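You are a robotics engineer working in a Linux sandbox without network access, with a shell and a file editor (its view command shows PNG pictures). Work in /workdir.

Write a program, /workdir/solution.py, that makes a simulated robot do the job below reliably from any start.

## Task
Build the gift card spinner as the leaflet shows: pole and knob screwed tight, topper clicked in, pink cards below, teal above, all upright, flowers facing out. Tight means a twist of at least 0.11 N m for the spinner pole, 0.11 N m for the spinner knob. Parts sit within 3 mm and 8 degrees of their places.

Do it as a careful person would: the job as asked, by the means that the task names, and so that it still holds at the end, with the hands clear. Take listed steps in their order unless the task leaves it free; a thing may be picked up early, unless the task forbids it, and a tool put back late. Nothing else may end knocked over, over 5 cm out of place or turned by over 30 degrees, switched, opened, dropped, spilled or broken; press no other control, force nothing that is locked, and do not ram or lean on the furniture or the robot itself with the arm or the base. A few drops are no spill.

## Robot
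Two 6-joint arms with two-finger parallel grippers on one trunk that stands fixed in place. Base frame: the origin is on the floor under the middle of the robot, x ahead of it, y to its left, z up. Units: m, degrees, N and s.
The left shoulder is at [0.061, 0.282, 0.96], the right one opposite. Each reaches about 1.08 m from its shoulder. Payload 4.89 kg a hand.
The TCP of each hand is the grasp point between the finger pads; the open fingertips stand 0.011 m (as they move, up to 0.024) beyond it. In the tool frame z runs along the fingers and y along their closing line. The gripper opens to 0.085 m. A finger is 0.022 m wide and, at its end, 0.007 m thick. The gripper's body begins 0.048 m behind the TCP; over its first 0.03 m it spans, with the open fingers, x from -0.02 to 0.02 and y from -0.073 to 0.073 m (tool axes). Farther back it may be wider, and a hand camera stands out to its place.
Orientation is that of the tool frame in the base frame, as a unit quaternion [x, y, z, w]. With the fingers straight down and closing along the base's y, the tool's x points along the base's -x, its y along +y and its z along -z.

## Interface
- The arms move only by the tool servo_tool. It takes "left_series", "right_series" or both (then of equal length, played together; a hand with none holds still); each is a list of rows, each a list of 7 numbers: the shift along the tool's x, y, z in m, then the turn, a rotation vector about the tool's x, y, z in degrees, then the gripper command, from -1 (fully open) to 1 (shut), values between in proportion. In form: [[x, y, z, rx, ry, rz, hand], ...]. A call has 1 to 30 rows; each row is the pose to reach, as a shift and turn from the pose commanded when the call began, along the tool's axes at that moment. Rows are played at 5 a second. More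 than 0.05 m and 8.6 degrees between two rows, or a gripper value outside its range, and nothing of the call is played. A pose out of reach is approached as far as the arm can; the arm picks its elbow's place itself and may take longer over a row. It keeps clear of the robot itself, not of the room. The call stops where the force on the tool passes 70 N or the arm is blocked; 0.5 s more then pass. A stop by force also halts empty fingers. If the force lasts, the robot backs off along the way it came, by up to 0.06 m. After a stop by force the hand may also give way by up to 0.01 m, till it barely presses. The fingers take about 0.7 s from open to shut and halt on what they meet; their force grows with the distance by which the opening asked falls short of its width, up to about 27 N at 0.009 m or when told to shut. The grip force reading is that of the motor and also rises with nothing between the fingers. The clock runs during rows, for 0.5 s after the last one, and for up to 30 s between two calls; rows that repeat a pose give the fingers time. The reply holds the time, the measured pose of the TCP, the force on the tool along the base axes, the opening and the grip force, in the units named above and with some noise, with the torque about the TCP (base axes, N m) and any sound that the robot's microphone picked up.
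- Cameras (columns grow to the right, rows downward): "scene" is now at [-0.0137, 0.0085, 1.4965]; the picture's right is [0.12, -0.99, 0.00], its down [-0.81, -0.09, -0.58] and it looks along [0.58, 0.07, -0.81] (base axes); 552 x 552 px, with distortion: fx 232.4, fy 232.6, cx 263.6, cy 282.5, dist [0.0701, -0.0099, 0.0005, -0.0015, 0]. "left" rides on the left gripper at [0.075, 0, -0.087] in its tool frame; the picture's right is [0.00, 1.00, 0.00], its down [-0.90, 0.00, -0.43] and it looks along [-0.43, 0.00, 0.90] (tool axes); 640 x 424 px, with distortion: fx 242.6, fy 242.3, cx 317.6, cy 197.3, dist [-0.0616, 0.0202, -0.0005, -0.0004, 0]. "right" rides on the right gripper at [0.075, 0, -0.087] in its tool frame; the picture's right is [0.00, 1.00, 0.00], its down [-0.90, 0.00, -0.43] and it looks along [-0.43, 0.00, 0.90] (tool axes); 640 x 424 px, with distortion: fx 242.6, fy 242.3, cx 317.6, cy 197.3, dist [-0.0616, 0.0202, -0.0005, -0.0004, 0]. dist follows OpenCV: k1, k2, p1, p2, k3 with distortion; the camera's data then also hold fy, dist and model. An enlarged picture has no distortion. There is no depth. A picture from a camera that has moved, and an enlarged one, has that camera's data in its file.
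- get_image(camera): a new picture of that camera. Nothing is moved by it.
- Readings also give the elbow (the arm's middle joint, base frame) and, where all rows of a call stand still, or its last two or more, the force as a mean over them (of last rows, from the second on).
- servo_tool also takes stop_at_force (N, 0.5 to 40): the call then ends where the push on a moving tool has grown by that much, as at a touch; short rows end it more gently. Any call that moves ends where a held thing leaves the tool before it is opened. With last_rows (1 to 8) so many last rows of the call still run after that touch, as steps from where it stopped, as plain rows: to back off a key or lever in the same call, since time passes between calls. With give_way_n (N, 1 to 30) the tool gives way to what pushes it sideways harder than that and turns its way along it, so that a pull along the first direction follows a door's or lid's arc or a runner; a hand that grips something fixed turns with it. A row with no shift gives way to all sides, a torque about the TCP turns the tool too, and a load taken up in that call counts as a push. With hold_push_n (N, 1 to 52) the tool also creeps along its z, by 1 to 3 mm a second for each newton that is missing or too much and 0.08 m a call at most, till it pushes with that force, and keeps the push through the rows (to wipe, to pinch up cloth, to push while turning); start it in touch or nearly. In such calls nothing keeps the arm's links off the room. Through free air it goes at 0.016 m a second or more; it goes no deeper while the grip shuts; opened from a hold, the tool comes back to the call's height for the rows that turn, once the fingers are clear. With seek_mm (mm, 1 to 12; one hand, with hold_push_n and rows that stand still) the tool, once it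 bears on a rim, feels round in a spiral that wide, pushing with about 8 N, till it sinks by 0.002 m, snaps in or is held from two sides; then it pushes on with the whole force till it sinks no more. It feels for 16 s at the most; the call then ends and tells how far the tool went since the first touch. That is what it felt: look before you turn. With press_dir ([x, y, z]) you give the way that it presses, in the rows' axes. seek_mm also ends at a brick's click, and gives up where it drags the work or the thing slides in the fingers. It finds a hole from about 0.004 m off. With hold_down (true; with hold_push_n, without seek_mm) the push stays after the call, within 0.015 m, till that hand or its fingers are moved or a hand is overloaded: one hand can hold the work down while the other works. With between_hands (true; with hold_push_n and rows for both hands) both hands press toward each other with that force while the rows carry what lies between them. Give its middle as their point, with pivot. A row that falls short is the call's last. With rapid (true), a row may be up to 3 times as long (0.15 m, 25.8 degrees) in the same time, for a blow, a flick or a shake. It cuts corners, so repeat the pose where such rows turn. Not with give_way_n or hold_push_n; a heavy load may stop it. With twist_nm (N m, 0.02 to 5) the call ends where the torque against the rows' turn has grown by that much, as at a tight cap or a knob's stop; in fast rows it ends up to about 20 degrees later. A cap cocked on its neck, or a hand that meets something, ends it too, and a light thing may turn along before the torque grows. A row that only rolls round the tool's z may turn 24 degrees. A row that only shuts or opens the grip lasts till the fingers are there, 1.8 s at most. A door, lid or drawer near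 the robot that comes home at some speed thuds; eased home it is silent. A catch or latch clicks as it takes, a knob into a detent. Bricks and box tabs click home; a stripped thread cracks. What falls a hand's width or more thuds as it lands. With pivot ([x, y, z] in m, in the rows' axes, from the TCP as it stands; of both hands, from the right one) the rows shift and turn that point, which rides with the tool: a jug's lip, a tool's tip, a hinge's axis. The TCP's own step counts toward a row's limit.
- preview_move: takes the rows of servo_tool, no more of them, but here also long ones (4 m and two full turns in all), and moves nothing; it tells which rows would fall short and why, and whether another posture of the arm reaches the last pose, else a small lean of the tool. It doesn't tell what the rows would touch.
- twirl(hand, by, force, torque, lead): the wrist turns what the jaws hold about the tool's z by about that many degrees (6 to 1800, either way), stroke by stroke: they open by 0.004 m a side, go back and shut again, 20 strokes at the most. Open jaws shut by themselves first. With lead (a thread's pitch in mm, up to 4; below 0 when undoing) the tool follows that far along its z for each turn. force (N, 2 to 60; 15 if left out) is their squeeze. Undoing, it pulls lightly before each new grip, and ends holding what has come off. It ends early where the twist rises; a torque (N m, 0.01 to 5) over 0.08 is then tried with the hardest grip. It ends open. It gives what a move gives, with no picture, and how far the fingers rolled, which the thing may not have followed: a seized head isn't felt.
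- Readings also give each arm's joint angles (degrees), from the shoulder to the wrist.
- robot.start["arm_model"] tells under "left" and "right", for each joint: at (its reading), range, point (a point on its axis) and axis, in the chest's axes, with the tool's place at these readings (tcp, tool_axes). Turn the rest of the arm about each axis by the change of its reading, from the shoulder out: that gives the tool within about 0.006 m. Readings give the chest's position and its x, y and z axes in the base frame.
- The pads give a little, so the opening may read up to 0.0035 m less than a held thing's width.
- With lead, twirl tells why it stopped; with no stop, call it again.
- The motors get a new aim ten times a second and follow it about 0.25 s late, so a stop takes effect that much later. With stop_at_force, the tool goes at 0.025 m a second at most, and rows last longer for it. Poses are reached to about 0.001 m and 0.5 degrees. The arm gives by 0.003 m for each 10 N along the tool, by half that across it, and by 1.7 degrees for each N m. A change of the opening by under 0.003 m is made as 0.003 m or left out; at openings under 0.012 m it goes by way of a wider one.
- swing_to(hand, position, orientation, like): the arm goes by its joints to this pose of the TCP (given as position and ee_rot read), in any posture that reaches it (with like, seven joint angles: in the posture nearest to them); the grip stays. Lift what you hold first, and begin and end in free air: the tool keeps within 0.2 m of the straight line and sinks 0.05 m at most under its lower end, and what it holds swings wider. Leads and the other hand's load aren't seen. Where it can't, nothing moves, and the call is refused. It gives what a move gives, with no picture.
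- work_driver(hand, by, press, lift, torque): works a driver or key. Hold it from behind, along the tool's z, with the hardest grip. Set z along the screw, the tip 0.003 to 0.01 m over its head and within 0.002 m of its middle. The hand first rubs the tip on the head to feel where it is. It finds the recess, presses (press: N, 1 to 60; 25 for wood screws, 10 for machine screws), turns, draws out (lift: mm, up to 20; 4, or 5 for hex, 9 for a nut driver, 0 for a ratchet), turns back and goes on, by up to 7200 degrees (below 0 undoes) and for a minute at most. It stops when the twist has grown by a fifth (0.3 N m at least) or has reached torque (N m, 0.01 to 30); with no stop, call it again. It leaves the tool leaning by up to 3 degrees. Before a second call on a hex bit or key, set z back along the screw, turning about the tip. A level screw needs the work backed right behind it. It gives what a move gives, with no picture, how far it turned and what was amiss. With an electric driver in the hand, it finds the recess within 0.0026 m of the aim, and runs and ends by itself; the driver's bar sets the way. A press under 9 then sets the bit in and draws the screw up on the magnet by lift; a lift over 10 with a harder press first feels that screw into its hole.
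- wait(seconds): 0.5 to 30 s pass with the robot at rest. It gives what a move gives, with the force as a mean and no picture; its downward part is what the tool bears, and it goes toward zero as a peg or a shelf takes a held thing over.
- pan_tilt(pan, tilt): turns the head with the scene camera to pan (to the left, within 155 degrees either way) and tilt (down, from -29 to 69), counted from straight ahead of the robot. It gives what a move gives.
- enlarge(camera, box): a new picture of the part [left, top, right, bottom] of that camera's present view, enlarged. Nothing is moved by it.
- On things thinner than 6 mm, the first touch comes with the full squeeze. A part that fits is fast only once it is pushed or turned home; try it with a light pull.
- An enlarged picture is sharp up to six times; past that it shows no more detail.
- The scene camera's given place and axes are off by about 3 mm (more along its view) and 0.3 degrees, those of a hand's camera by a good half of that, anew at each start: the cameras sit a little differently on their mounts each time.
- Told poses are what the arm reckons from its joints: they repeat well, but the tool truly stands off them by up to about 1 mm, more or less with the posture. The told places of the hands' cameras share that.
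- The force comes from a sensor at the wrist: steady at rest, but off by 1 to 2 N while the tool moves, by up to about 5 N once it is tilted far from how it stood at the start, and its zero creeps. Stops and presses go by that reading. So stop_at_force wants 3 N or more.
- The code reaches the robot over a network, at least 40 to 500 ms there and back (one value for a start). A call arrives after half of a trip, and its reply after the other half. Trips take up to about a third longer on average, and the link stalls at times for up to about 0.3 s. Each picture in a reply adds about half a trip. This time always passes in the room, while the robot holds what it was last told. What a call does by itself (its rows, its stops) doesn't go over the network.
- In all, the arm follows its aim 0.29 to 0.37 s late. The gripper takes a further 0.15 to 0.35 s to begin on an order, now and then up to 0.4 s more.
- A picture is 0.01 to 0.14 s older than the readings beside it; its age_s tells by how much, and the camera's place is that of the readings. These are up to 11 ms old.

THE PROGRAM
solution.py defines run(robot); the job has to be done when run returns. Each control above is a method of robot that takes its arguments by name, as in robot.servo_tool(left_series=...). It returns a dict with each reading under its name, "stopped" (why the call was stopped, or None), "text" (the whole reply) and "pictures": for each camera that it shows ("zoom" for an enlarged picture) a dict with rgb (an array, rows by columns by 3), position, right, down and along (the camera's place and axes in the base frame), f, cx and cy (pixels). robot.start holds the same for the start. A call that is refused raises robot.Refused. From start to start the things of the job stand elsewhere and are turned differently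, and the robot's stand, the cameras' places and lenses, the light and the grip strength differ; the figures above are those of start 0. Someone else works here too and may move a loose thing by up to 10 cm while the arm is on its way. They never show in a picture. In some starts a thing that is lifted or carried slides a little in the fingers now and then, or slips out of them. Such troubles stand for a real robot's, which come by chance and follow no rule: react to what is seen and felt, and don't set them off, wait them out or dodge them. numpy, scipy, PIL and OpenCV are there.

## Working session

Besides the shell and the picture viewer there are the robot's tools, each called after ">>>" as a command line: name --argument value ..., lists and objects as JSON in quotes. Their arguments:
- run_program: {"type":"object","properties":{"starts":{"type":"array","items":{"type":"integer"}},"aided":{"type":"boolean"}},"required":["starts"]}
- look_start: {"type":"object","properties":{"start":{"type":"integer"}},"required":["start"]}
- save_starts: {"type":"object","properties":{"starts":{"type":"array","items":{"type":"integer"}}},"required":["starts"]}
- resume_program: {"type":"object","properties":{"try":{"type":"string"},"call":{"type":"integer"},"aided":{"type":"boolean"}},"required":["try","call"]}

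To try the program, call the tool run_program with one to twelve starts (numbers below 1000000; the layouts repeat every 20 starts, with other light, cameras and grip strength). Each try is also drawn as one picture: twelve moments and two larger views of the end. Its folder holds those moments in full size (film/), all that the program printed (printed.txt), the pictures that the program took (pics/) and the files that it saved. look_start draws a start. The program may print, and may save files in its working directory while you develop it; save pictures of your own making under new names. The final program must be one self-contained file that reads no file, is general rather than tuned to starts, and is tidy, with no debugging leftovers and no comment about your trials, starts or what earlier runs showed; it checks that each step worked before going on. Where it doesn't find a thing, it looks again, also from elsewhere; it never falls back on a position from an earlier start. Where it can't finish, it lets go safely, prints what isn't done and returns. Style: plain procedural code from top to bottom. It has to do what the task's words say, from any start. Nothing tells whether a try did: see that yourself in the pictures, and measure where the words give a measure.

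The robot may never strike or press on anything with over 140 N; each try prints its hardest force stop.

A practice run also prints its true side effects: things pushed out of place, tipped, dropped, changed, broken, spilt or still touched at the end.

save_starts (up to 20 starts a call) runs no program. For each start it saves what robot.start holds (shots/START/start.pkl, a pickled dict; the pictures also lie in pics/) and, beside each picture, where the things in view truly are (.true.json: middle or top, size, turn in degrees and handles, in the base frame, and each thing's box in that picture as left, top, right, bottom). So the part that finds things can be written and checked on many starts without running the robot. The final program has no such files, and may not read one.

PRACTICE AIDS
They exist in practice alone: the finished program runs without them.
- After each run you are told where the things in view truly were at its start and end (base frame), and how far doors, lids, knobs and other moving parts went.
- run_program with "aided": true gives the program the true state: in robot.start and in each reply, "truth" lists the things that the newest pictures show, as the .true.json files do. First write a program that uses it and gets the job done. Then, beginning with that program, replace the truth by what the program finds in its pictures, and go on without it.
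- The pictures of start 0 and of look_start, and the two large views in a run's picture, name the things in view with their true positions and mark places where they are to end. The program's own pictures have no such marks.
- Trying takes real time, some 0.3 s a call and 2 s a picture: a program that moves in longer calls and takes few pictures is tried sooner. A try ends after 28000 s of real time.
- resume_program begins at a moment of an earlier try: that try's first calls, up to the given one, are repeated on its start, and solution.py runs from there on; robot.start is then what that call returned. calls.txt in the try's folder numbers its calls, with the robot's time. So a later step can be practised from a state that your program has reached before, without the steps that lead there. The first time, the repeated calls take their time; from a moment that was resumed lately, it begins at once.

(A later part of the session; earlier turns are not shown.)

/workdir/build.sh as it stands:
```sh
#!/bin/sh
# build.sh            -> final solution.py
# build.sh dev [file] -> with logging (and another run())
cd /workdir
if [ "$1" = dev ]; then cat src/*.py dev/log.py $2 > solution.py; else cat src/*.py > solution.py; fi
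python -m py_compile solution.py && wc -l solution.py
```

>>> run_program --starts '[98,100,101,102,103,104,105,106,107,108,109,111]' --aided true

```text
start 98: the program ran to its end; ended at 1320 s after 464 calls; force stops 0; side effects: none; picture: runs/022_start98/film.png
truly, at the start (base frame, m): spinner foot middle [0.834, 0.08, 0.777], turned -8.0 degrees; bearing ring middle [0.907, -0.079, 0.746], turned 81.0 degrees; card carousel middle [0.656, 0.005, 0.757], turned 99.0 degrees; gift card pack middle [0.558, 0.354, 0.786], turned -89.0 degrees; gift card pack middle [0.65, 0.356, 0.786], turned -89.0 degrees; gift card pack middle [0.771, -0.314, 0.786], turned -105.0 degrees; gift card pack middle [0.815, -0.326, 0.786], turned -105.0 degrees; card carousel middle [0.684, -0.16, 0.757], turned 177.0 degrees; gift card pack middle [0.604, 0.355, 0.786], turned -89.0 degrees; gift card pack middle [0.696, 0.356, 0.786], turned -89.0 degrees; gift card pack middle [0.726, -0.303, 0.786], turned -105.0 degrees; gift card pack middle [0.86, -0.338, 0.786], turned -105.0 degrees; spinner pole middle [0.8, -0.111, 0.803], turned -67.0 degrees; spinner knob middle [0.906, 0.251, 0.754], turned 144.0 degrees; price topper middle [0.602, -0.308, 0.746], turned 164.0 degrees; slotted card holder middle [0.627, 0.355, 0.752], turned -89.0 degrees
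truly, at the end (base frame, m): spinner foot middle [0.618, 0.151, 0.777], turned -17.0 degrees; bearing ring middle [0.618, 0.151, 0.762], turned 133.0 degrees; card carousel middle [0.618, 0.151, 0.785], turned 113.0 degrees; gift card pack middle [0.665, 0.172, 0.81], turned 113.0 degrees; gift card pack middle [0.599, 0.199, 0.81], turned -157.0 degrees; gift card pack middle [0.638, 0.103, 0.81], turned 21.0 degrees; gift card pack middle [0.57, 0.132, 0.81], turned -67.0 degrees; card carousel middle [0.618, 0.151, 0.9], turned -157.0 degrees; gift card pack middle [0.665, 0.172, 0.925], turned 113.0 degrees; gift card pack middle [0.598, 0.199, 0.925], turned -158.0 degrees; gift card pack middle [0.569, 0.132, 0.925], turned -68.0 degrees; gift card pack middle [0.639, 0.104, 0.925], turned 23.0 degrees; spinner pole middle [0.618, 0.151, 0.866], turned -43.0 degrees; spinner knob middle [0.618, 0.151, 0.936], turned -132.0 degrees; price topper middle [0.618, 0.151, 0.968], turned 110.0 degrees; slotted card holder middle [0.627, 0.355, 0.752], turned -89.0 degrees
Setback: the right hand was stopped: stopped in row 7 (right hand): the held thing left the tool; the commanded pose is now the measured one
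Setback: the topper does not go in
The spinner is built.

start 100: the program ran to its end; ended at 1194 s after 394 calls; force stops 0; side effects: none; picture: runs/022_start100/film.png
truly, at the start (base frame, m): spinner foot middle [0.876, 0.076, 0.777], turned -104.0 degrees; bearing ring middle [0.597, 0.159, 0.746], turned -2.0 degrees; card carousel middle [0.733, 0.273, 0.757], turned -75.0 degrees; gift card pack middle [0.652, 0.414, 0.786], turned -88.0 degrees; gift card pack middle [0.744, 0.418, 0.786], turned -88.0 degrees; gift card pack middle [0.745, -0.321, 0.786], turned -70.0 degrees; gift card pack middle [0.789, -0.305, 0.786], turned -70.0 degrees; card carousel middle [0.726, -0.115, 0.757], turned 60.0 degrees; gift card pack middle [0.698, 0.416, 0.786], turned -88.0 degrees; gift card pack middle [0.79, 0.42, 0.786], turned -88.0 degrees; gift card pack middle [0.702, -0.337, 0.786], turned -70.0 degrees; gift card pack middle [0.832, -0.289, 0.786], turned -70.0 degrees; spinner pole middle [0.844, -0.097, 0.803], turned -129.0 degrees; spinner knob middle [0.714, 0.157, 0.754], turned -74.0 degrees; price topper middle [0.974, -0.074, 0.746], turned 99.0 degrees; slotted card holder middle [0.721, 0.417, 0.752], turned -88.0 degrees
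truly, at the end (base frame, m): spinner foot middle [0.709, 0.033, 0.777], turned -106.0 degrees; bearing ring middle [0.709, 0.033, 0.762], turned -34.0 degrees; card carousel middle [0.709, 0.033, 0.785], turned -153.0 degrees; gift card pack middle [0.756, 0.055, 0.81], turned 117.0 degrees; gift card pack middle [0.686, 0.079, 0.81], turned -153.0 degrees; gift card pack middle [0.733, -0.014, 0.81], turned 26.0 degrees; gift card pack middle [0.663, 0.01, 0.81], turned -63.0 degrees; card carousel middle [0.709, 0.033, 0.9], turned 24.0 degrees; gift card pack middle [0.757, 0.054, 0.925], turned 114.0 degrees; gift card pack middle [0.689, 0.081, 0.925], turned -156.0 degrees; gift card pack middle [0.661, 0.012, 0.925], turned -66.0 degrees; gift card pack middle [0.729, -0.014, 0.925], turned 24.0 degrees; spinner pole middle [0.709, 0.033, 0.866], turned -98.0 degrees; spinner knob middle [0.709, 0.033, 0.936], turned 148.0 degrees; price topper middle [0.709, 0.033, 0.968], turned 113.0 degrees
The spinner is built.

start 101: the program ran to its end; ended at 1294 s after 431 calls; force stops 0; side effects: none; picture: runs/022_start101/film.png
truly, at the start (base frame, m): spinner foot middle [0.833, 0.112, 0.777], turned -103.0 degrees; bearing ring middle [0.551, 0.21, 0.746], turned -149.0 degrees; card carousel middle [0.684, 0.323, 0.757], turned 71.0 degrees; gift card pack middle [0.621, 0.471, 0.786], turned -73.0 degrees; gift card pack middle [0.709, 0.497, 0.786], turned -73.0 degrees; gift card pack middle [0.771, -0.24, 0.786], turned -56.0 degrees; gift card pack middle [0.809, -0.215, 0.786], turned -56.0 degrees; card carousel middle [0.647, 0.079, 0.757], turned -63.0 degrees; gift card pack middle [0.665, 0.484, 0.786],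 turned -73.0 degrees; gift card pack middle [0.753, 0.511, 0.786], turned -73.0 degrees; gift card pack middle [0.732, -0.266, 0.786], turned -56.0 degrees; gift card pack middle [0.847, -0.189, 0.786], turned -56.0 degrees; spinner pole middle [0.775, -0.01, 0.803], turned -64.0 degrees; spinner knob middle [0.66, 0.2, 0.754], turned -131.0 degrees; price topper middle [0.594, -0.066, 0.746], turned 69.0 degrees; slotted card holder middle [0.687, 0.491, 0.752], turned -73.0 degrees
truly, at the end (base frame, m): spinner foot middle [0.683, 0.078, 0.777], turned -134.0 degrees; bearing ring middle [0.683, 0.078, 0.762], turned 179.0 degrees; card carousel middle [0.683, 0.079, 0.785], turned 90.0 degrees; gift card pack middle [0.683, 0.131, 0.81], turned 180.0 degrees; gift card pack middle [0.631, 0.079, 0.81], turned -90.0 degrees; gift card pack middle [0.682, 0.027, 0.81], turned 0.0 degrees; gift card pack middle [0.734, 0.079, 0.81], turned 90.0 degrees; card carousel middle [0.683, 0.079, 0.9], turned -91.0 degrees; gift card pack middle [0.735, 0.079, 0.925], turned 90.0 degrees; gift card pack middle [0.684, 0.131, 0.925], turned 179.0 degrees; gift card pack middle [0.631, 0.08, 0.925], turned -91.0 degrees; gift card pack middle [0.683, 0.027, 0.925], turned -1.0 degrees; spinner pole middle [0.683, 0.078, 0.867], turned -60.0 degrees; spinner knob middle [0.683, 0.078, 0.936], turned 162.0 degrees; price topper middle [0.683, 0.078, 0.968], turned 89.0 degrees; slotted card holder middle [0.687, 0.491, 0.752], turned -73.0 degrees
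Setback: the left hand was stopped: stopped in row 14 (left hand): the held thing left the tool; the commanded pose is now the measured one
The spinner is built.

start 102: the program ran to its end; ended at 1223 s after 439 calls; force stops 0; side effects: none; picture: runs/022_start102/film.png
truly, at the start (base frame, m): spinner foot middle [0.764, 0.031, 0.777], turned -168.0 degrees; bearing ring middle [0.872, 0.158, 0.746], turned 128.0 degrees; card carousel middle [0.686, 0.221, 0.757], turned -56.0 degrees; gift card pack middle [0.749, 0.365, 0.786], turned -57.0 degrees; gift card pack middle [0.826, 0.415, 0.786], turned -57.0 degrees; gift card pack middle [0.723, -0.277, 0.786], turned -112.0 degrees; gift card pack middle [0.765, -0.294, 0.786], turned -112.0 degrees; card carousel middle [0.725, -0.141, 0.757], turned 179.0 degrees; gift card pack middle [0.788, 0.39, 0.786], turned -57.0 degrees; gift card pack middle [0.865, 0.44, 0.786], turned -57.0 degrees; gift card pack middle [0.68, -0.26, 0.786], turned -112.0 degrees; gift card pack middle [0.808, -0.311, 0.786], turned -112.0 degrees; spinner pole middle [0.838, -0.089, 0.803], turned -86.0 degrees; spinner knob middle [0.918, 0.098, 0.754], turned -153.0 degrees; price topper middle [0.922, -0.099, 0.746], turned 74.0 degrees; slotted card holder middle [0.807, 0.402, 0.752], turned -57.0 degrees
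truly, at the end (base frame, m): spinner foot middle [0.728, 0.015, 0.777], turned -168.0 degrees; bearing ring middle [0.728, 0.015, 0.762], turned 95.0 degrees; card carousel middle [0.728, 0.015, 0.785], turned -149.0 degrees; gift card pack middle [0.773, 0.041, 0.81], turned 121.0 degrees; gift card pack middle [0.684, -0.011, 0.81], turned -59.0 degrees; gift card pack middle [0.755, -0.029, 0.81], turned 31.0 degrees; gift card pack middle [0.702, 0.059, 0.81], turned -149.0 degrees; card carousel middle [0.728, 0.015, 0.9], turned -151.0 degrees; gift card pack middle [0.774, 0.041, 0.925], turned 119.0 degrees; gift card pack middle [0.703, 0.061, 0.925], turned -152.0 degrees; gift card pack middle [0.683, -0.009, 0.925], turned -61.0 degrees; gift card pack middle [0.753, -0.03, 0.925], turned 28.0 degrees; spinner pole middle [0.728, 0.015, 0.866], turned -54.0 degrees; spinner knob middle [0.728, 0.015, 0.936], turned 161.0 degrees; price topper middle [0.728, 0.015, 0.968], turned 117.0 degrees
Setback: the ring is not where it was
The spinner is built.

start 103: the program ran to its end; ended at 1493 s after 493 calls; force stops 0; side effects: none; picture: runs/022_start103/film.png
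truly, at the start (base frame, m): spinner foot middle [0.873, -0.063, 0.777], turned -3.0 degrees; bearing ring middle [0.954, 0.201, 0.746], turned -4.0 degrees; card carousel middle [0.757, 0.14, 0.757], turned 113.0 degrees; gift card pack middle [0.725, 0.343, 0.786], turned -80.0 degrees; gift card pack middle [0.816, 0.359, 0.786], turned -80.0 degrees; gift card pack middle [0.755, -0.357, 0.786], turned -107.0 degrees; gift card pack middle [0.799, -0.371, 0.786], turned -107.0 degrees; card carousel middle [0.669, -0.053, 0.757], turned 146.0 degrees; gift card pack middle [0.771, 0.351, 0.786], turned -80.0 degrees; gift card pack middle [0.861, 0.367, 0.786], turned -80.0 degrees; gift card pack middle [0.711, -0.343, 0.786], turned -107.0 degrees; gift card pack middle [0.843, -0.384, 0.786], turned -107.0 degrees; spinner pole middle [0.766, -0.204, 0.803], turned -97.0 degrees; spinner knob middle [0.612, 0.363, 0.754], turned 25.0 degrees; price topper middle [0.615, -0.312, 0.746], turned 161.0 degrees; slotted card holder middle [0.777, -0.364, 0.752], turned -107.0 degrees
truly, at the end (base frame, m): spinner foot middle [0.72, -0.029, 0.777], turned -6.0 degrees; bearing ring middle [0.719, -0.029, 0.762], turned -37.0 degrees; card carousel middle [0.72, -0.029, 0.9], turned 29.0 degrees; gift card pack middle [0.762, 0.0, 0.81], turned 123.0 degrees; gift card pack middle [0.692, 0.015, 0.81], turned -147.0 degrees; gift card pack middle [0.748, -0.073, 0.81], turned 33.0 degrees; gift card pack middle [0.677, -0.057, 0.81], turned -57.0 degrees; card carousel middle [0.72, -0.029, 0.785], turned 123.0 degrees; gift card pack middle [0.766, -0.005, 0.925], turned 119.0 degrees; gift card pack middle [0.695, 0.016, 0.925], turned -152.0 degrees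; gift card pack middle [0.745, -0.075, 0.925], turned 29.0 degrees; gift card pack middle [0.675, -0.056, 0.925], turned -61.0 degrees; spinner pole middle [0.72, -0.029, 0.866], turned -70.0 degrees; spinner knob middle [0.72, -0.029, 0.936], turned 26.0 degrees; price topper middle [0.72, -0.029, 0.968], turned 118.0 degrees
Setback: the foot is not where it was
Setback: the right hand was stopped: stopped in row 6 (right hand): the held thing left the tool; the commanded pose is now the measured one
The spinner is built.

start 104: the program ran to its end; ended at 1284 s after 452 calls; force stops 0; side effects: none; picture: runs/022_start104/film.png
truly, at the start (base frame, m): spinner foot middle [0.785, -0.083, 0.777], turned -90.0 degrees; bearing ring middle [0.902, -0.05, 0.746], turned 156.0 degrees; card carousel middle [0.705, 0.096, 0.757], turned 3.0 degrees; gift card pack middle [0.699, 0.229, 0.786], turned -72.0 degrees; gift card pack middle [0.786, 0.258, 0.786], turned -72.0 degrees; gift card pack middle [0.849, -0.443, 0.786], turned -87.0 degrees; gift card pack middle [0.895, -0.44, 0.786], turned -87.0 degrees; card carousel middle [0.686, -0.261, 0.757], turned 107.0 degrees; gift card pack middle [0.743, 0.244, 0.786], turned -72.0 degrees; gift card pack middle [0.83, 0.273, 0.786], turned -72.0 degrees; gift card pack middle [0.803, -0.445, 0.786], turned -87.0 degrees; gift card pack middle [0.941, -0.437, 0.786], turned -87.0 degrees; spinner pole middle [0.84, -0.202, 0.803], turned -89.0 degrees; spinner knob middle [0.94, 0.231, 0.754], turned 2.0 degrees; price topper middle [0.919, -0.124, 0.746], turned -87.0 degrees; sign block middle [0.88, -0.305, 0.751], turned -90.0 degrees
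truly, at the end (base frame, m): spinner foot middle [0.702, -0.057, 0.777], turned -90.0 degrees; card carousel middle [0.703, -0.058, 0.9], turned -63.0 degrees; gift card pack middle [0.746, -0.03, 0.81], turned 121.0 degrees; gift card pack middle [0.676, -0.013, 0.81], turned -149.0 degrees; gift card pack middle [0.657, -0.082, 0.81], turned -60.0 degrees; gift card pack middle [0.729, -0.101, 0.81], turned 31.0 degrees; card carousel middle [0.702, -0.057, 0.785], turned 120.0 degrees; gift card pack middle [0.749, -0.035, 0.925], turned 117.0 degrees; gift card pack middle [0.679, -0.011, 0.925], turned -153.0 degrees; gift card pack middle [0.727, -0.103, 0.925], turned 27.0 degrees; gift card pack middle [0.656, -0.08, 0.925], turned -63.0 degrees; spinner pole middle [0.702, -0.057, 0.866], turned -57.0 degrees; spinner knob middle [0.702, -0.057, 0.936], turned 120.0 degrees; price topper middle [0.702, -0.057, 0.968], turned 117.0 degrees
Setback: the knob is not where it was
The spinner is built.

start 105: the program ran to its end; ended at 1158 s after 399 calls; force stops 0; side effects: none; picture: runs/022_start105/film.png
truly, at the start (base frame, m): spinner foot middle [0.577, -0.114, 0.777], turned -1.0 degrees; bearing ring middle [0.773, 0.211, 0.746], turned -94.0 degrees; card carousel middle [0.628, 0.101, 0.757], turned -74.0 degrees; gift card pack middle [0.57, 0.265, 0.786], turned -59.0 degrees; gift card pack middle [0.649, 0.312, 0.786], turned -59.0 degrees; gift card pack middle [0.714, -0.47, 0.786], turned -63.0 degrees; gift card pack middle [0.755, -0.449, 0.786], turned -63.0 degrees; card carousel middle [0.595, -0.299, 0.757], turned -87.0 degrees; gift card pack middle [0.61, 0.289, 0.786], turned -59.0 degrees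; gift card pack middle [0.689, 0.335, 0.786], turned -59.0 degrees; gift card pack middle [0.673, -0.491, 0.786], turned -63.0 degrees; gift card pack middle [0.796, -0.428, 0.786], turned -63.0 degrees; spinner pole middle [0.692, -0.289, 0.803], turned -117.0 degrees; spinner knob middle [0.728, -0.223, 0.754], turned -13.0 degrees; price topper middle [0.835, -0.199, 0.746], turned -108.0 degrees; slotted card holder middle [0.735, -0.46, 0.752], turned -63.0 degrees
truly, at the end (base frame, m): spinner foot middle [0.577, -0.114, 0.777], turned -1.0 degrees; bearing ring middle [0.577, -0.114, 0.762], turned -124.0 degrees; card carousel middle [0.577, -0.113, 0.9], turned -60.0 degrees; gift card pack middle [0.621, -0.086, 0.81], turned 120.0 degrees; gift card pack middle [0.55, -0.069, 0.81], turned -150.0 degrees; gift card pack middle [0.603, -0.158, 0.81], turned 30.0 degrees; gift card pack middle [0.532, -0.14, 0.81], turned -60.0 degrees; card carousel middle [0.577, -0.113, 0.785], turned -60.0 degrees; gift card pack middle [0.621, -0.086, 0.925], turned 120.0 degrees; gift card pack middle [0.551, -0.069, 0.925], turned -150.0 degrees; gift card pack middle [0.533, -0.14, 0.925], turned -60.0 degrees; gift card pack middle [0.603, -0.158, 0.925], turned 30.0 degrees; spinner pole middle [0.577, -0.114, 0.867], turned -82.0 degrees; spinner knob middle [0.577, -0.114, 0.936], turned -64.0 degrees; price topper middle [0.577, -0.114, 0.968], turned 120.0 degrees; slotted card holder middle [0.63, 0.3, 0.752], turned -59.0 degrees
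The spinner is built.

start 106: the program ran to its end; ended at 1126 s after 407 calls; force stops 0; side effects: none; picture: runs/022_start106/film.png
truly, at the start (base frame, m): spinner foot middle [0.812, 0.162, 0.777], turned -65.0 degrees; bearing ring middle [0.6, 0.1, 0.746], turned -69.0 degrees; card carousel middle [0.609, 0.245, 0.757], turned -11.0 degrees; gift card pack middle [0.718, 0.382, 0.786], turned -84.0 degrees; gift card pack middle [0.81, 0.392, 0.786], turned -84.0 degrees; gift card pack middle [0.672, -0.29, 0.786], turned -51.0 degrees; gift card pack middle [0.708, -0.261, 0.786], turned -51.0 degrees; card carousel middle [0.644, -0.021, 0.757], turned 0.0 degrees; gift card pack middle [0.764, 0.387, 0.786], turned -84.0 degrees; gift card pack middle [0.856, 0.397, 0.786], turned -84.0 degrees; gift card pack middle [0.636, -0.319, 0.786], turned -51.0 degrees; gift card pack middle [0.743, -0.232, 0.786], turned -51.0 degrees; spinner pole middle [0.827, -0.025, 0.803], turned -119.0 degrees; spinner knob middle [0.639, 0.491, 0.754], turned -157.0 degrees; price topper middle [0.901, -0.09, 0.746], turned 161.0 degrees; slotted card holder middle [0.69, -0.276, 0.752], turned -51.0 degrees
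truly, at the end (base frame, m): spinner foot middle [0.71, 0.043, 0.777], turned -99.0 degrees; bearing ring middle [0.709, 0.043, 0.762], turned -71.0 degrees; card carousel middle [0.709, 0.044, 0.785], turned -3.0 degrees; gift card pack middle [0.711, 0.095, 0.81], turned 177.0 degrees; gift card pack middle [0.658, 0.047, 0.81], turned -93.0 degrees; gift card pack middle [0.707, -0.008, 0.81], turned -3.0 degrees; gift card pack middle [0.761, 0.041, 0.81], turned 87.0 degrees; card carousel middle [0.709, 0.044, 0.9], turned 87.0 degrees; gift card pack middle [0.712, 0.096, 0.925], turned 176.0 degrees; gift card pack middle [0.761, 0.041, 0.925], turned 87.0 degrees; gift card pack middle [0.657, 0.047, 0.925], turned -94.0 degrees; gift card pack middle [0.707, -0.008, 0.925], turned -3.0 degrees; spinner pole middle [0.71, 0.043, 0.867], turned -119.0 degrees; spinner knob middle [0.71, 0.043, 0.936], turned 151.0 degrees; price topper middle [0.71, 0.043, 0.968], turned 82.0 degrees
The spinner is built.

start 107: the program ran to its end; ended at 1116 s after 387 calls; force stops 0; side effects: none; picture: runs/022_start107/film.png
truly, at the start (base frame, m): spinner foot middle [0.685, -0.021, 0.777], turned -16.0 degrees; bearing ring middle [0.958, 0.168, 0.746], turned 115.0 degrees; card carousel middle [0.855, 0.154, 0.757], turned -86.0 degrees; gift card pack middle [0.576, 0.308, 0.786], turned -67.0 degrees; gift card pack middle [0.661, 0.345, 0.786], turned -67.0 degrees; gift card pack middle [0.628, -0.381, 0.786], turned -103.0 degrees; gift card pack middle [0.672, -0.391, 0.786], turned -103.0 degrees; card carousel middle [0.618, -0.202, 0.757], turned -82.0 degrees; gift card pack middle [0.619, 0.327, 0.786], turned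 -67.0 degrees; gift card pack middle [0.703, 0.363, 0.786], turned -67.0 degrees; gift card pack middle [0.583, -0.37, 0.786], turned -103.0 degrees; gift card pack middle [0.717, -0.402, 0.786], turned -103.0 degrees; spinner pole middle [0.719, -0.232, 0.803], turned -62.0 degrees; spinner knob middle [0.552, 0.005, 0.754], turned 46.0 degrees; price topper middle [0.805, -0.346, 0.746], turned 129.0 degrees; slotted card holder middle [0.64, 0.336, 0.752], turned -67.0 degrees
truly, at the end (base frame, m): spinner foot middle [0.685, -0.021, 0.777], turned -16.0 degrees; bearing ring middle [0.685, -0.021, 0.762], turned 82.0 degrees; card carousel middle [0.685, -0.021, 0.9], turned -155.0 degrees; gift card pack middle [0.73, 0.005, 0.81], turned 119.0 degrees; gift card pack middle [0.659, 0.024, 0.81], turned -150.0 degrees; gift card pack middle [0.64, -0.046, 0.81], turned -61.0 degrees; gift card pack middle [0.711, -0.066, 0.81], turned 29.0 degrees; card carousel middle [0.685, -0.021, 0.785], turned -61.0 degrees; gift card pack middle [0.733, 0.0, 0.925], turned 115.0 degrees; gift card pack middle [0.665, 0.027, 0.925], turned -155.0 degrees; gift card pack middle [0.708, -0.068, 0.925], turned 25.0 degrees; gift card pack middle [0.639, -0.043, 0.925], turned -65.0 degrees; spinner pole middle [0.685, -0.021, 0.866], turned -31.0 degrees; spinner knob middle [0.685, -0.021, 0.936], turned 135.0 degrees; price topper middle [0.685, -0.021, 0.968], turned 113.0 degrees; slotted card holder middle [0.65, -0.386, 0.752], turned -103.0 degrees
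The spinner is built.

start 108: the program ran to its end; ended at 1131 s after 404 calls; force stops 0; side effects: none; picture: runs/022_start108/film.png
truly, at the start (base frame, m): spinner foot middle [0.715, 0.02, 0.777], turned -69.0 degrees; bearing ring middle [0.52, 0.047, 0.746], turned 127.0 degrees; card carousel middle [0.574, 0.217, 0.757], turned -176.0 degrees; gift card pack middle [0.567, 0.434, 0.786], turned -118.0 degrees; gift card pack middle [0.648, 0.39, 0.786], turned -118.0 degrees; gift card pack middle [0.684, -0.323, 0.786], turned -109.0 degrees; gift card pack middle [0.728, -0.337, 0.786], turned -109.0 degrees; card carousel middle [0.553, -0.173, 0.757], turned -22.0 degrees; gift card pack middle [0.607, 0.412, 0.786], turned -118.0 degrees; gift card pack middle [0.688, 0.368, 0.786], turned -118.0 degrees; gift card pack middle [0.641, -0.308, 0.786], turned -109.0 degrees; gift card pack middle [0.772, -0.352, 0.786], turned -109.0 degrees; spinner pole middle [0.787, -0.115, 0.803], turned -86.0 degrees; spinner knob middle [0.847, 0.153, 0.754], turned 15.0 degrees; price topper middle [0.52, -0.367, 0.746], turned 72.0 degrees; slotted card holder middle [0.628, 0.401, 0.752], turned -118.0 degrees
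truly, at the end (base frame, m): spinner foot middle [0.716, 0.02, 0.777], turned -70.0 degrees; bearing ring middle [0.716, 0.02, 0.762], turned 127.0 degrees; card carousel middle [0.716, 0.02, 0.785], turned 120.0 degrees; gift card pack middle [0.76, 0.047, 0.81], turned 120.0 degrees; gift card pack middle [0.691, 0.065, 0.81], turned -150.0 degrees; gift card pack middle [0.671, -0.006, 0.81], turned -60.0 degrees; gift card pack middle [0.742, -0.024, 0.81], turned 30.0 degrees; card carousel middle [0.715, 0.02, 0.9], turned 26.0 degrees; gift card pack middle [0.763, 0.043, 0.925], turned 116.0 degrees; gift card pack middle [0.694, 0.067, 0.925], turned -154.0 degrees; gift card pack middle [0.669, -0.001, 0.925], turned -65.0 degrees; gift card pack middle [0.737, -0.027, 0.925], turned 25.0 degrees; spinner pole middle [0.716, 0.02, 0.866], turned -57.0 degrees; spinner knob middle [0.716, 0.02, 0.936], turned 55.0 degrees; price topper middle [0.716, 0.02, 0.968], turned 117.0 degrees; slotted card holder middle [0.628, 0.401, 0.752], turned -118.0 degrees
Setback: the carousel is not where it was
The spinner is built.

start 109: the program ran to its end; ended at 1195 s after 407 calls; force stops 0; side effects: none; picture: runs/022_start109/film.png
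truly, at the start (base frame, m): spinner foot middle [0.767, -0.037, 0.777], turned 39.0 degrees; bearing ring middle [0.695, 0.17, 0.746], turned -22.0 degrees; card carousel middle [0.568, 0.084, 0.757], turned 176.0 degrees; gift card pack middle [0.55, 0.249, 0.786], turned -74.0 degrees; gift card pack middle [0.639, 0.273, 0.786], turned -74.0 degrees; gift card pack middle [0.659, -0.461, 0.786], turned -97.0 degrees; gift card pack middle [0.704, -0.466, 0.786], turned -97.0 degrees; card carousel middle [0.567, -0.237, 0.757], turned -88.0 degrees; gift card pack middle [0.594, 0.261, 0.786], turned -74.0 degrees; gift card pack middle [0.683, 0.286, 0.786], turned -74.0 degrees; gift card pack middle [0.613, -0.455, 0.786], turned -97.0 degrees; gift card pack middle [0.75, -0.472, 0.786], turned -97.0 degrees; spinner pole middle [0.774, -0.175, 0.803], turned -84.0 degrees; spinner knob middle [0.747, 0.113, 0.754], turned -145.0 degrees; price topper middle [0.695, -0.29, 0.746], turned -158.0 degrees; slotted card holder middle [0.616, 0.267, 0.752], turned -74.0 degrees
truly, at the end (base frame, m): spinner foot middle [0.728, -0.013, 0.777], turned 44.0 degrees; bearing ring middle [0.728, -0.013, 0.762], turned -113.0 degrees; card carousel middle [0.728, -0.013, 0.9], turned -152.0 degrees; gift card pack middle [0.774, 0.014, 0.81], turned 119.0 degrees; gift card pack middle [0.703, 0.032, 0.81], turned -151.0 degrees; gift card pack middle [0.754, -0.057, 0.81], turned 29.0 degrees; gift card pack middle [0.683, -0.038, 0.81], turned -61.0 degrees; card carousel middle [0.728, -0.013, 0.785], turned -61.0 degrees; gift card pack middle [0.773, 0.012, 0.925], turned 118.0 degrees; gift card pack middle [0.703, 0.033, 0.925], turned -152.0 degrees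; gift card pack middle [0.682, -0.037, 0.925], turned -63.0 degrees; gift card pack middle [0.752, -0.058, 0.925], turned 28.0 degrees; spinner pole middle [0.728, -0.013, 0.866], turned -55.0 degrees; spinner knob middle [0.728, -0.013, 0.936], turned 176.0 degrees; price topper middle [0.728, -0.013, 0.968], turned 120.0 degrees; slotted card holder middle [0.682, -0.463, 0.752], turned -97.0 degrees
Setback: the ring is not where it was
The spinner is built.

start 111: the program ran to its end; ended at 1253 s after 416 calls; force stops 0; side effects: none; picture: runs/022_start111/film.png
truly, at the start (base frame, m): spinner foot middle [0.782, 0.077, 0.777], turned -89.0 degrees; bearing ring middle [0.92, 0.379, 0.746], turned -31.0 degrees; card carousel middle [0.712, 0.241, 0.757], turned -94.0 degrees; gift card pack middle [0.637, 0.382, 0.786], turned -65.0 degrees; gift card pack middle [0.72, 0.421, 0.786], turned -65.0 degrees; gift card pack middle [0.855, -0.292, 0.786], turned -115.0 degrees; gift card pack middle [0.897, -0.311, 0.786], turned -115.0 degrees; card carousel middle [0.776, -0.113, 0.757], turned 177.0 degrees; gift card pack middle [0.679, 0.402, 0.786], turned -65.0 degrees; gift card pack middle [0.762, 0.44, 0.786], turned -65.0 degrees; gift card pack middle [0.813, -0.273, 0.786], turned -115.0 degrees; gift card pack middle [0.939, -0.33, 0.786], turned -115.0 degrees; spinner pole middle [0.917, 0.026, 0.803], turned -67.0 degrees; spinner knob middle [0.97, 0.47, 0.754], turned -131.0 degrees; price topper middle [0.855, 0.213, 0.746], turned -159.0 degrees; slotted card holder middle [0.7, 0.411, 0.752], turned -65.0 degrees
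truly, at the end (base frame, m): spinner foot middle [0.72, 0.033, 0.777], turned -105.0 degrees; bearing ring middle [0.72, 0.033, 0.762], turned -107.0 degrees; card carousel middle [0.72, 0.032, 0.785], turned -169.0 degrees; gift card pack middle [0.771, 0.043, 0.81], turned 101.0 degrees; gift card pack middle [0.71, 0.083, 0.81], turned -169.0 degrees; gift card pack middle [0.73, -0.018, 0.81], turned 11.0 degrees; gift card pack middle [0.669, 0.023, 0.81], turned -79.0 degrees; card carousel middle [0.72, 0.033, 0.9], turned 99.0 degrees; gift card pack middle [0.771, 0.04, 0.925], turned 99.0 degrees; gift card pack middle [0.713, 0.083, 0.925], turned -171.0 degrees; gift card pack middle [0.729, -0.018, 0.925], turned 9.0 degrees; gift card pack middle [0.669, 0.024, 0.925], turned -81.0 degrees; spinner pole middle [0.72, 0.033, 0.866], turned -81.0 degrees; spinner knob middle [0.72, 0.033, 0.936], turned 125.0 degrees; price topper middle [0.72, 0.033, 0.968], turned 96.0 degrees; slotted card holder middle [0.7, 0.411, 0.752], turned -65.0 degrees
The spinner is built.
```

```bash
cd /workdir; grep -h "fit loose ring" runs/022_start104/log.txt | tail -1 | cut -c1-150; for s in 102 104 108 109; do grep -B1 "TROUBLE" runs/022_start$s/log.txt | head -1 | cut -c1-150; done; grep "TROUBLE\|STRAY\|DRAG" runs/022_start{98,101,103}/log.txt | cut -c15-150; grep -A40 "CARRY topper" runs/022_start98/log.txt | grep -v "mark 0.[12]" | cut -c1-150 | head -40
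```

```text
[83 196s]   fit loose ring v83 (0.7021 -0.0568 0.7558 x-60.1 t0.0/0) d [0.1 -0.2 -8.2] 0.0deg mark 0.62 true[-0.1 -0.2 0.2] t0
[55 140s]   fit loose ring v55 (0.8729 0.1682 0.7400 x0.0 t0.0/0) d [0.8 10.3 0.0] 0.0deg mark 0.11! true[-1.9 49.8 0.0] t0
[242 660s]   fit loose knob v242 (0.9191 0.2449 0.7540 x-9.6 t90.0/-10) d [-3.6 13.8 0.0] 11.6deg mark 0.13! true[48.1 64.1 0.0] t90
[195 522s]   fit loose carousel v195 (0.5696 -0.1808 0.7400 x62.8 t0.0/0) d [15.6 -7.1 0.0] 5.3deg mark 0.20 true[34.4 10.8 0.0] t0
[56 158s]   fit loose ring v56 (0.7044 0.1692 0.7400 x0.0 t0.0/0) d [9.8 0.6 0.0] 0.0deg mark 0.11! true[-83.4 2.8 0.0] t0
98/log.txt:[369 1111s] TROUBLE next_step the right hand was stopped: stopped in row 7 (right hand): the held thing left the tool; the co
98/log.txt:[440 1271s] TROUBLE next_step the topper does not go in
101/log.txt:[145 468s] TROUBLE next_step the left hand was stopped: stopped in row 14 (left hand): the held thing left the tool; the com
103/log.txt:[53 149s] TROUBLE next_step the foot is not where it was
103/log.txt:[161 409s] TROUBLE next_step the right hand was stopped: stopped in row 6 (right hand): the held thing left the tool; the co
103/log.txt:[200 515s]   STRAY pole [194, 196, 198, 200] [0.954 0.087 0.92 ] [([0.913, 0.09, 0.915], 57, 0.13), ([0.913, 0.09, 0.915], 5
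[423 1232s] CARRY topper loose right (0.6089 -0.2884 0.7625 y73.8 p-50.0) -> SPINNER (0.6008 0.1443 0.9859 y22.5 p46.0) cost 9.6
[427 1243s]   fit loose topper v427 (0.5945 -0.3340 0.7485 x-106.3 t96.0/74) d [-1.1 0.1 0.0] 0.2deg mark 0.70 true[-0.2 -0.4 0.4] t96
[429 1248s]   play {'stop_at_force': 5} off [-0.1 0.2 0.4] F [0.5, 3.1, -1.5] M [-0.44, 0.01, 0.12]
[430 1248s]   fit loose topper v430 (0.5943 -0.3340 0.7485 x-106.3 t96.0/74) d [-0.2 0.0 0.0] 0.1deg mark 0.70 true[0.0 -0.4 0.4] t96
[431 1250s]   grip 0.0560 23.4 F [0.4, 3.2, -1.2]
[435 1263s]   fit held topper v435 (0.6212 0.1517 0.9650 x24.3 t0.4/-42) d [0.5 0.5 -0.0] 2.4deg mark 0.48 true[0.7 -0.5 0.3] t0
[435 1263s]   fit held topper v435 (0.6224 0.1516 0.9649 x20.3 t0.2/53) d [-0.2 -0.0 0.9] 1.7deg mark 0.48 true[-0.5 -0.7 0.4] t0
[435 1263s]   fit held topper v435 (0.6224 0.1518 0.9649 x20.9 t0.2/5) d [-0.0 0.1 -0.0] 0.6deg mark 0.49 true[-0.5 -0.8 0.4] t0
[435 1263s]   fit held topper v435 (0.6224 0.1516 0.9649 x20.3 t0.3/44) d [-0.2 0.0 0.9] 1.7deg mark 0.48 true[-0.5 -0.7 0.4] t0
[435 1263s]   fit held topper v435 (0.6224 0.1518 0.9649 x20.9 t0.3/9) d [-0.0 0.1 -0.0] 0.6deg mark 0.49 true[-0.5 -0.8 0.4] t0
[436 1263s]   fit built foot+13 v436 (0.6191 0.1523 0.7394 x0.0 t0.0/0) d [0.8 0.8 -0.6] 0.0deg mark 0.52 true[-1.1 -1.3 -2.4] t0
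[436 1263s]   fit built carousel+4 v436 (0.6191 0.1523 0.8824 x22.6 t0.0/0) d [0.0 0.0 0.0] 0.1deg mark 0.55 true[-1.1 -1.3 0.6] t0
[436 1263s]   fit built foot+13 v436 (0.6191 0.1522 0.7394 x0.0 t0.0/0) d [-0.0 -0.0 0.0] 0.0deg mark 0.53 true[-1.1 -1.2 -2.4] t0
[438 1269s]    reply servo_tool ['stopped in row 7 (right hand): TOUCH'] 
[438 1269s]   play {'stop_at_force': 4} off [0.0 -0.2 11.7] F [1.7, -4.3, 0.6] M [0.39, 0.27, 0.49]
[439 1271s]    reply servo_tool ['stopped in row 4 (right hand): TOUCH'] 
[439 1271s]   play {'stop_at_force': 8} off [-0.1 -0.4 11.3] F [2.0, -4.4, 1.2] M [0.39, 0.32, 0.52]
[440 1271s]   fit held topper v440 (0.6195 0.1520 0.9524 x21.8 t0.2/-108) d [-0.1 -0.2 0.0] 1.3deg mark 0.52 true[0.6 0.1 -0.1] t0
[440 1271s]   fit held topper v440 (0.6200 0.1524 0.9524 x22.0 t0.4/-91) d [-0.5 0.0 0.5] 1.0deg mark 0.52 true[-0.0 -0.2 -0.1] t0
[440 1271s]   fit held topper v440 (0.6201 0.1522 0.9524 x20.5 t0.2/-114) d [-0.0 -0.3 0.0] 1.5deg mark 0.53 true[-0.1 -0.1 -0.1] t0
[440 1271s]   fit held topper v440 (0.6201 0.1525 0.9524 x22.0 t0.5/-110) d [-0.5 0.0 0.6] 1.1deg mark 0.52 true[-0.0 -0.2 -0.1] t0
[440 1271s]   fit held topper v440 (0.6202 0.1522 0.9524 x20.5 t0.3/-134) d [-0.0 -0.3 0.0] 1.5deg mark 0.53 true[-0.1 -0.1 -0.1] t0
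[440 1271s] TROUBLE next_step the topper does not go in
[442 1275s] CARRY topper held right (0.6016 0.1450 0.9988 y20.7 p46.2) -> SPINNER (0.6013 0.1451 0.9864 y21.5 p46.1) cost 6.0
[444 1278s]   fit held topper v444 (0.6189 0.1523 0.9655 x23.4 t0.2/93) d [0.0 0.1 -0.0] 1.1deg mark 0.48 true[0.1 -0.4 -0.2] t1
[444 1278s]   fit held topper v444 (0.6196 0.1524 0.9655 x22.1 t0.3/102) d [-0.4 0.0 0.5] 0.2deg mark 0.49 true[-0.6 -0.5 -0.2] t1
[444 1278s]   fit held topper v444 (0.6196 0.1524 0.9655 x21.6 t0.3/101) d [-0.0 -0.0 -0.0] 0.5deg mark 0.49 true[-0.6 -0.5 -0.2] t1
[444 1278s]   fit held topper v444 (0.6195 0.1522 0.9591 x21.1 t0.4/104) d [-0.0 -0.2 0.0] 0.4deg mark 0.30 true[-0.5 -0.4 6.2] t1
[444 1278s]   fit held topper v444 (0.6194 0.1523 0.9655 x22.0 t0.5/57) d [-0.2 0.0 0.4] 0.4deg mark 0.49 true[-0.6 -0.5 -0.2] t1
[444 1278s]   fit held topper v444 (0.6194 0.1523 0.9655 x21.6 t0.5/52) d [-0.0 -0.0 -0.0] 0.5deg mark 0.49 true[-0.6 -0.5 -0.2] t1
[445 1278s]   fit built foot+13 v445 (0.6188 0.1523 0.7395 x0.0 t0.0/0) d [-0.2 0.1 -0.5] 0.0deg mark 0.51 true[-0.8 -1.3 -2.5] t0
[445 1278s]   fit built carousel+4 v445 (0.6188 0.1523 0.8825 x22.6 t0.0/0) d [-0.0 0.0 0.0] 0.0deg mark 0.54 true[-0.8 -1.3 0.5] t0
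[445 1278s]   fit built foot+13 v445 (0.6188 0.1523 0.7395 x0.0 t0.0/0) d [0.0 0.0 -0.0] 0.0deg mark 0.52 true[-0.8 -1.3 -2.5] t0
[447 1285s]    reply servo_tool ['stopped in row 8 (right hand): TOUCH'] 
[447 1285s]   play {'stop_at_force': 4} off [-0.7 0.1 10.1] F [1.7, -4.6, 1.0] M [0.41, 0.3, 0.51]
[448 1286s]   play {'stop_at_force': 8} off [-0.1 -0.2 0.3] F [1.4, -7.2, 2.8] M [0.32, 0.3, 0.48]
[449 1286s]   fit held topper v449 (0.6183 0.1518 0.9413 x21.2 t0.1/119) d [-0.0 -0.2 -0.0] 1.6deg mark 0.49 true[-0.3 0.1 0.0] t1
[449 1286s]   fit held topper v449 (0.6187 0.1522 0.9412 x22.5 t0.1/-81) d [-0.3 -0.0 0.4] 0.3deg mark 0.49 true[-0.7 -0.1 0.1] t1
[449 1286s]   fit held topper v449 (0.6188 0.1519 0.9412 x20.0 t0.2/115) d [-0.0 -0.3 -0.0] 2.5deg mark 0.49 true[-0.8 0.0 0.1] t1
[449 1286s]   fit held topper v449 (0.6171 0.1516 0.9412 x21.7 t3.0/18) d [0.9 0.0 -0.8] 3.2deg mark 0.49 true[-0.5 -0.1 0.2] t1
```

```bash
cd /workdir && cat dev/drops.py | cut -c1-260; grep -h -B60 "held thing left" runs/0{16,19,20,21,22}*/log.txt | grep "CARRY\|TROUBLE.*held thing" | grep -B1 "held thing left" | grep -v "^--" | cut -c1-75 | paste - - | sed 's/TROUBLE next_step the//; s/hand was stopped: stopped in//' | cut -c1-140
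```

```text
# ================= dev: forced drops at random points of a carry
MOST_TROUBLES = 12
_DROP = {'rng': None, 'n': 0}
_travel = travel
def travel(hand, goal):
    if _DROP['rng'] is None: _DROP['rng'] = np.random.default_rng(int(abs(STATE['robot'].start['left_position'][0]) * 1e6) + int(STATE['robot'].start['pictures']['scene']['rgb'].sum()))
    rng = _DROP['rng']
    held = [t for t in things_that_are('held') if t['hand'] == hand]
    if held and not np.allclose(goal, parking(hand)) and _DROP['n'] < 4 and rng.random() < (0.15 if held[0]['kind'] in CARDS else 0.3):
        other = "left" if hand == "right" else "right"
        poses = route(hand, tool_of(hand), goal, width_of(hand), load_of(hand))
        k = int(rng.uniform(.15, .9) * len(poses)) + 1
        if k > 20: _play(hand, poses[:k - 20]); start = poses[k - 21]; poses = poses[k - 20:]; k = 20
        else: start = tool_of(hand)
        shut, wide = 1 - 2 * STATE[hand]['opening'] / WIDE, max(-1, 1 - 2 * (width_of(hand) + .012) / WIDE)
        rows = []
        for i, p in enumerate(poses[:k + 4]):
            s = inverse(start) @ p; rows.append([*s[:3, 3], *Rotation.from_matrix(s[:3, :3]).as_rotvec(degrees=True), shut if i < k - 1 else wide])
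        rows += [rows[-1]] * 2
        call('servo_tool', **{hand + '_series': np.array(rows).tolist()})
        _DROP['n'] += 1
        log('DROP', held[0]['kind'], brief(poses[min(k, len(poses) - 1)]), 'axis', [np.round(t['pose'][:2, 3], 3) for t in STATE['things'] if t['kind'] == 'foot'])
        _play(hand, [tool_of(hand)])
        raise Trouble('forced drop')
    _travel(hand, goal)
[267 841s] CARRY teal loose left (0.7323 0.3382 0.8215 y5.0 p0.0) -> SPINNE	[276 864s]  left  row 20 (
[84 186s] CARRY carousel loose left (0.6345 0.2680 0.7789 y10.7 p0.0) -> SP	[93 204s]  left  row 5 (le
[383 1144s] CARRY topper loose right (0.9040 -0.1254 0.7611 y2.7 p0.0) -> t	[394 1168s]  right  row 5 
[262 677s] CARRY pink loose right (0.7544 -0.4079 0.8214 y-22.5 p10.0) -> S	[270 693s]  right  row 6 (
[330 828s] CARRY carousel loose right (0.7678 -0.1033 0.7789 y54.3 p0.0) ->	[339 848s]  right  row 5 (
[226 542s] CARRY pole held left (0.7219 0.2040 0.8612 y0.1 p19.8) -> table 	[228 553s]  left  row 9 (l
[199 540s] CARRY carousel loose left (0.6531 0.1300 0.7789 y-8.4 p0.0) -> S	[209 566s]  left  row 10 (
[339 1023s] CARRY teal loose right (0.6412 -0.4766 0.8215 y24.2 p0.0) -> SP	[351 1056s]  right  row 16
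[334 997s] CARRY teal loose right (0.8314 -0.2886 0.8215 y19.7 p0.0) -> SPI	[345 1021s]  right  row 18
[193 574s] CARRY pink loose right (0.8957 -0.3094 0.8214 y-25.5 p10.0) -> S	[205 608s]  right  row 12 
[416 1276s] CARRY topper loose left (0.8486 0.2310 0.7625 y111.3 p-50.0) ->	[429 1313s]  left  row 8 (
[176 538s] CARRY pink loose left (0.6887 0.4319 0.8214 y16.5 p10.0) -> SPIN	[186 565s]  left  row 12 (
[161 454s] CARRY pink loose right (0.6459 -0.3606 0.8214 y0.5 p10.0) -> SPI	[174 482s]  right  row 5 (
[36 83s] CARRY ring loose left (0.9577 0.1665 0.7668 y0.0 p10.0) -> table (	[47 138s]  left  row 4 (le
[114 294s] CARRY carousel loose right (0.6187 -0.2034 0.7789 y8.2 p0.0) -> 	[126 330s]  right  row 6 (
[381 1270s] CARRY teal loose right (0.5842 -0.3713 0.8215 y-13.5 p0.0) -> S	[393 1308s]  right  row 20
[135 442s] CARRY pink loose left (0.6208 0.4702 0.8214 y16.6 p10.0) -> SPIN	[145 468s]  left  row 14 (
[152 387s] CARRY pole loose right (0.7658 -0.2047 0.8259 y0.0 p0.0) -> SPIN	[161 409s]  right  row 6 (
[357 1082s] CARRY teal loose right (0.8602 -0.3371 0.8215 y-16.0 p0.0) -> S	[369 1111s]  right  row 7 
```

```bash
cd /workdir && ./build.sh dev dev/drops.py
```

```text
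1969 solution.py
```

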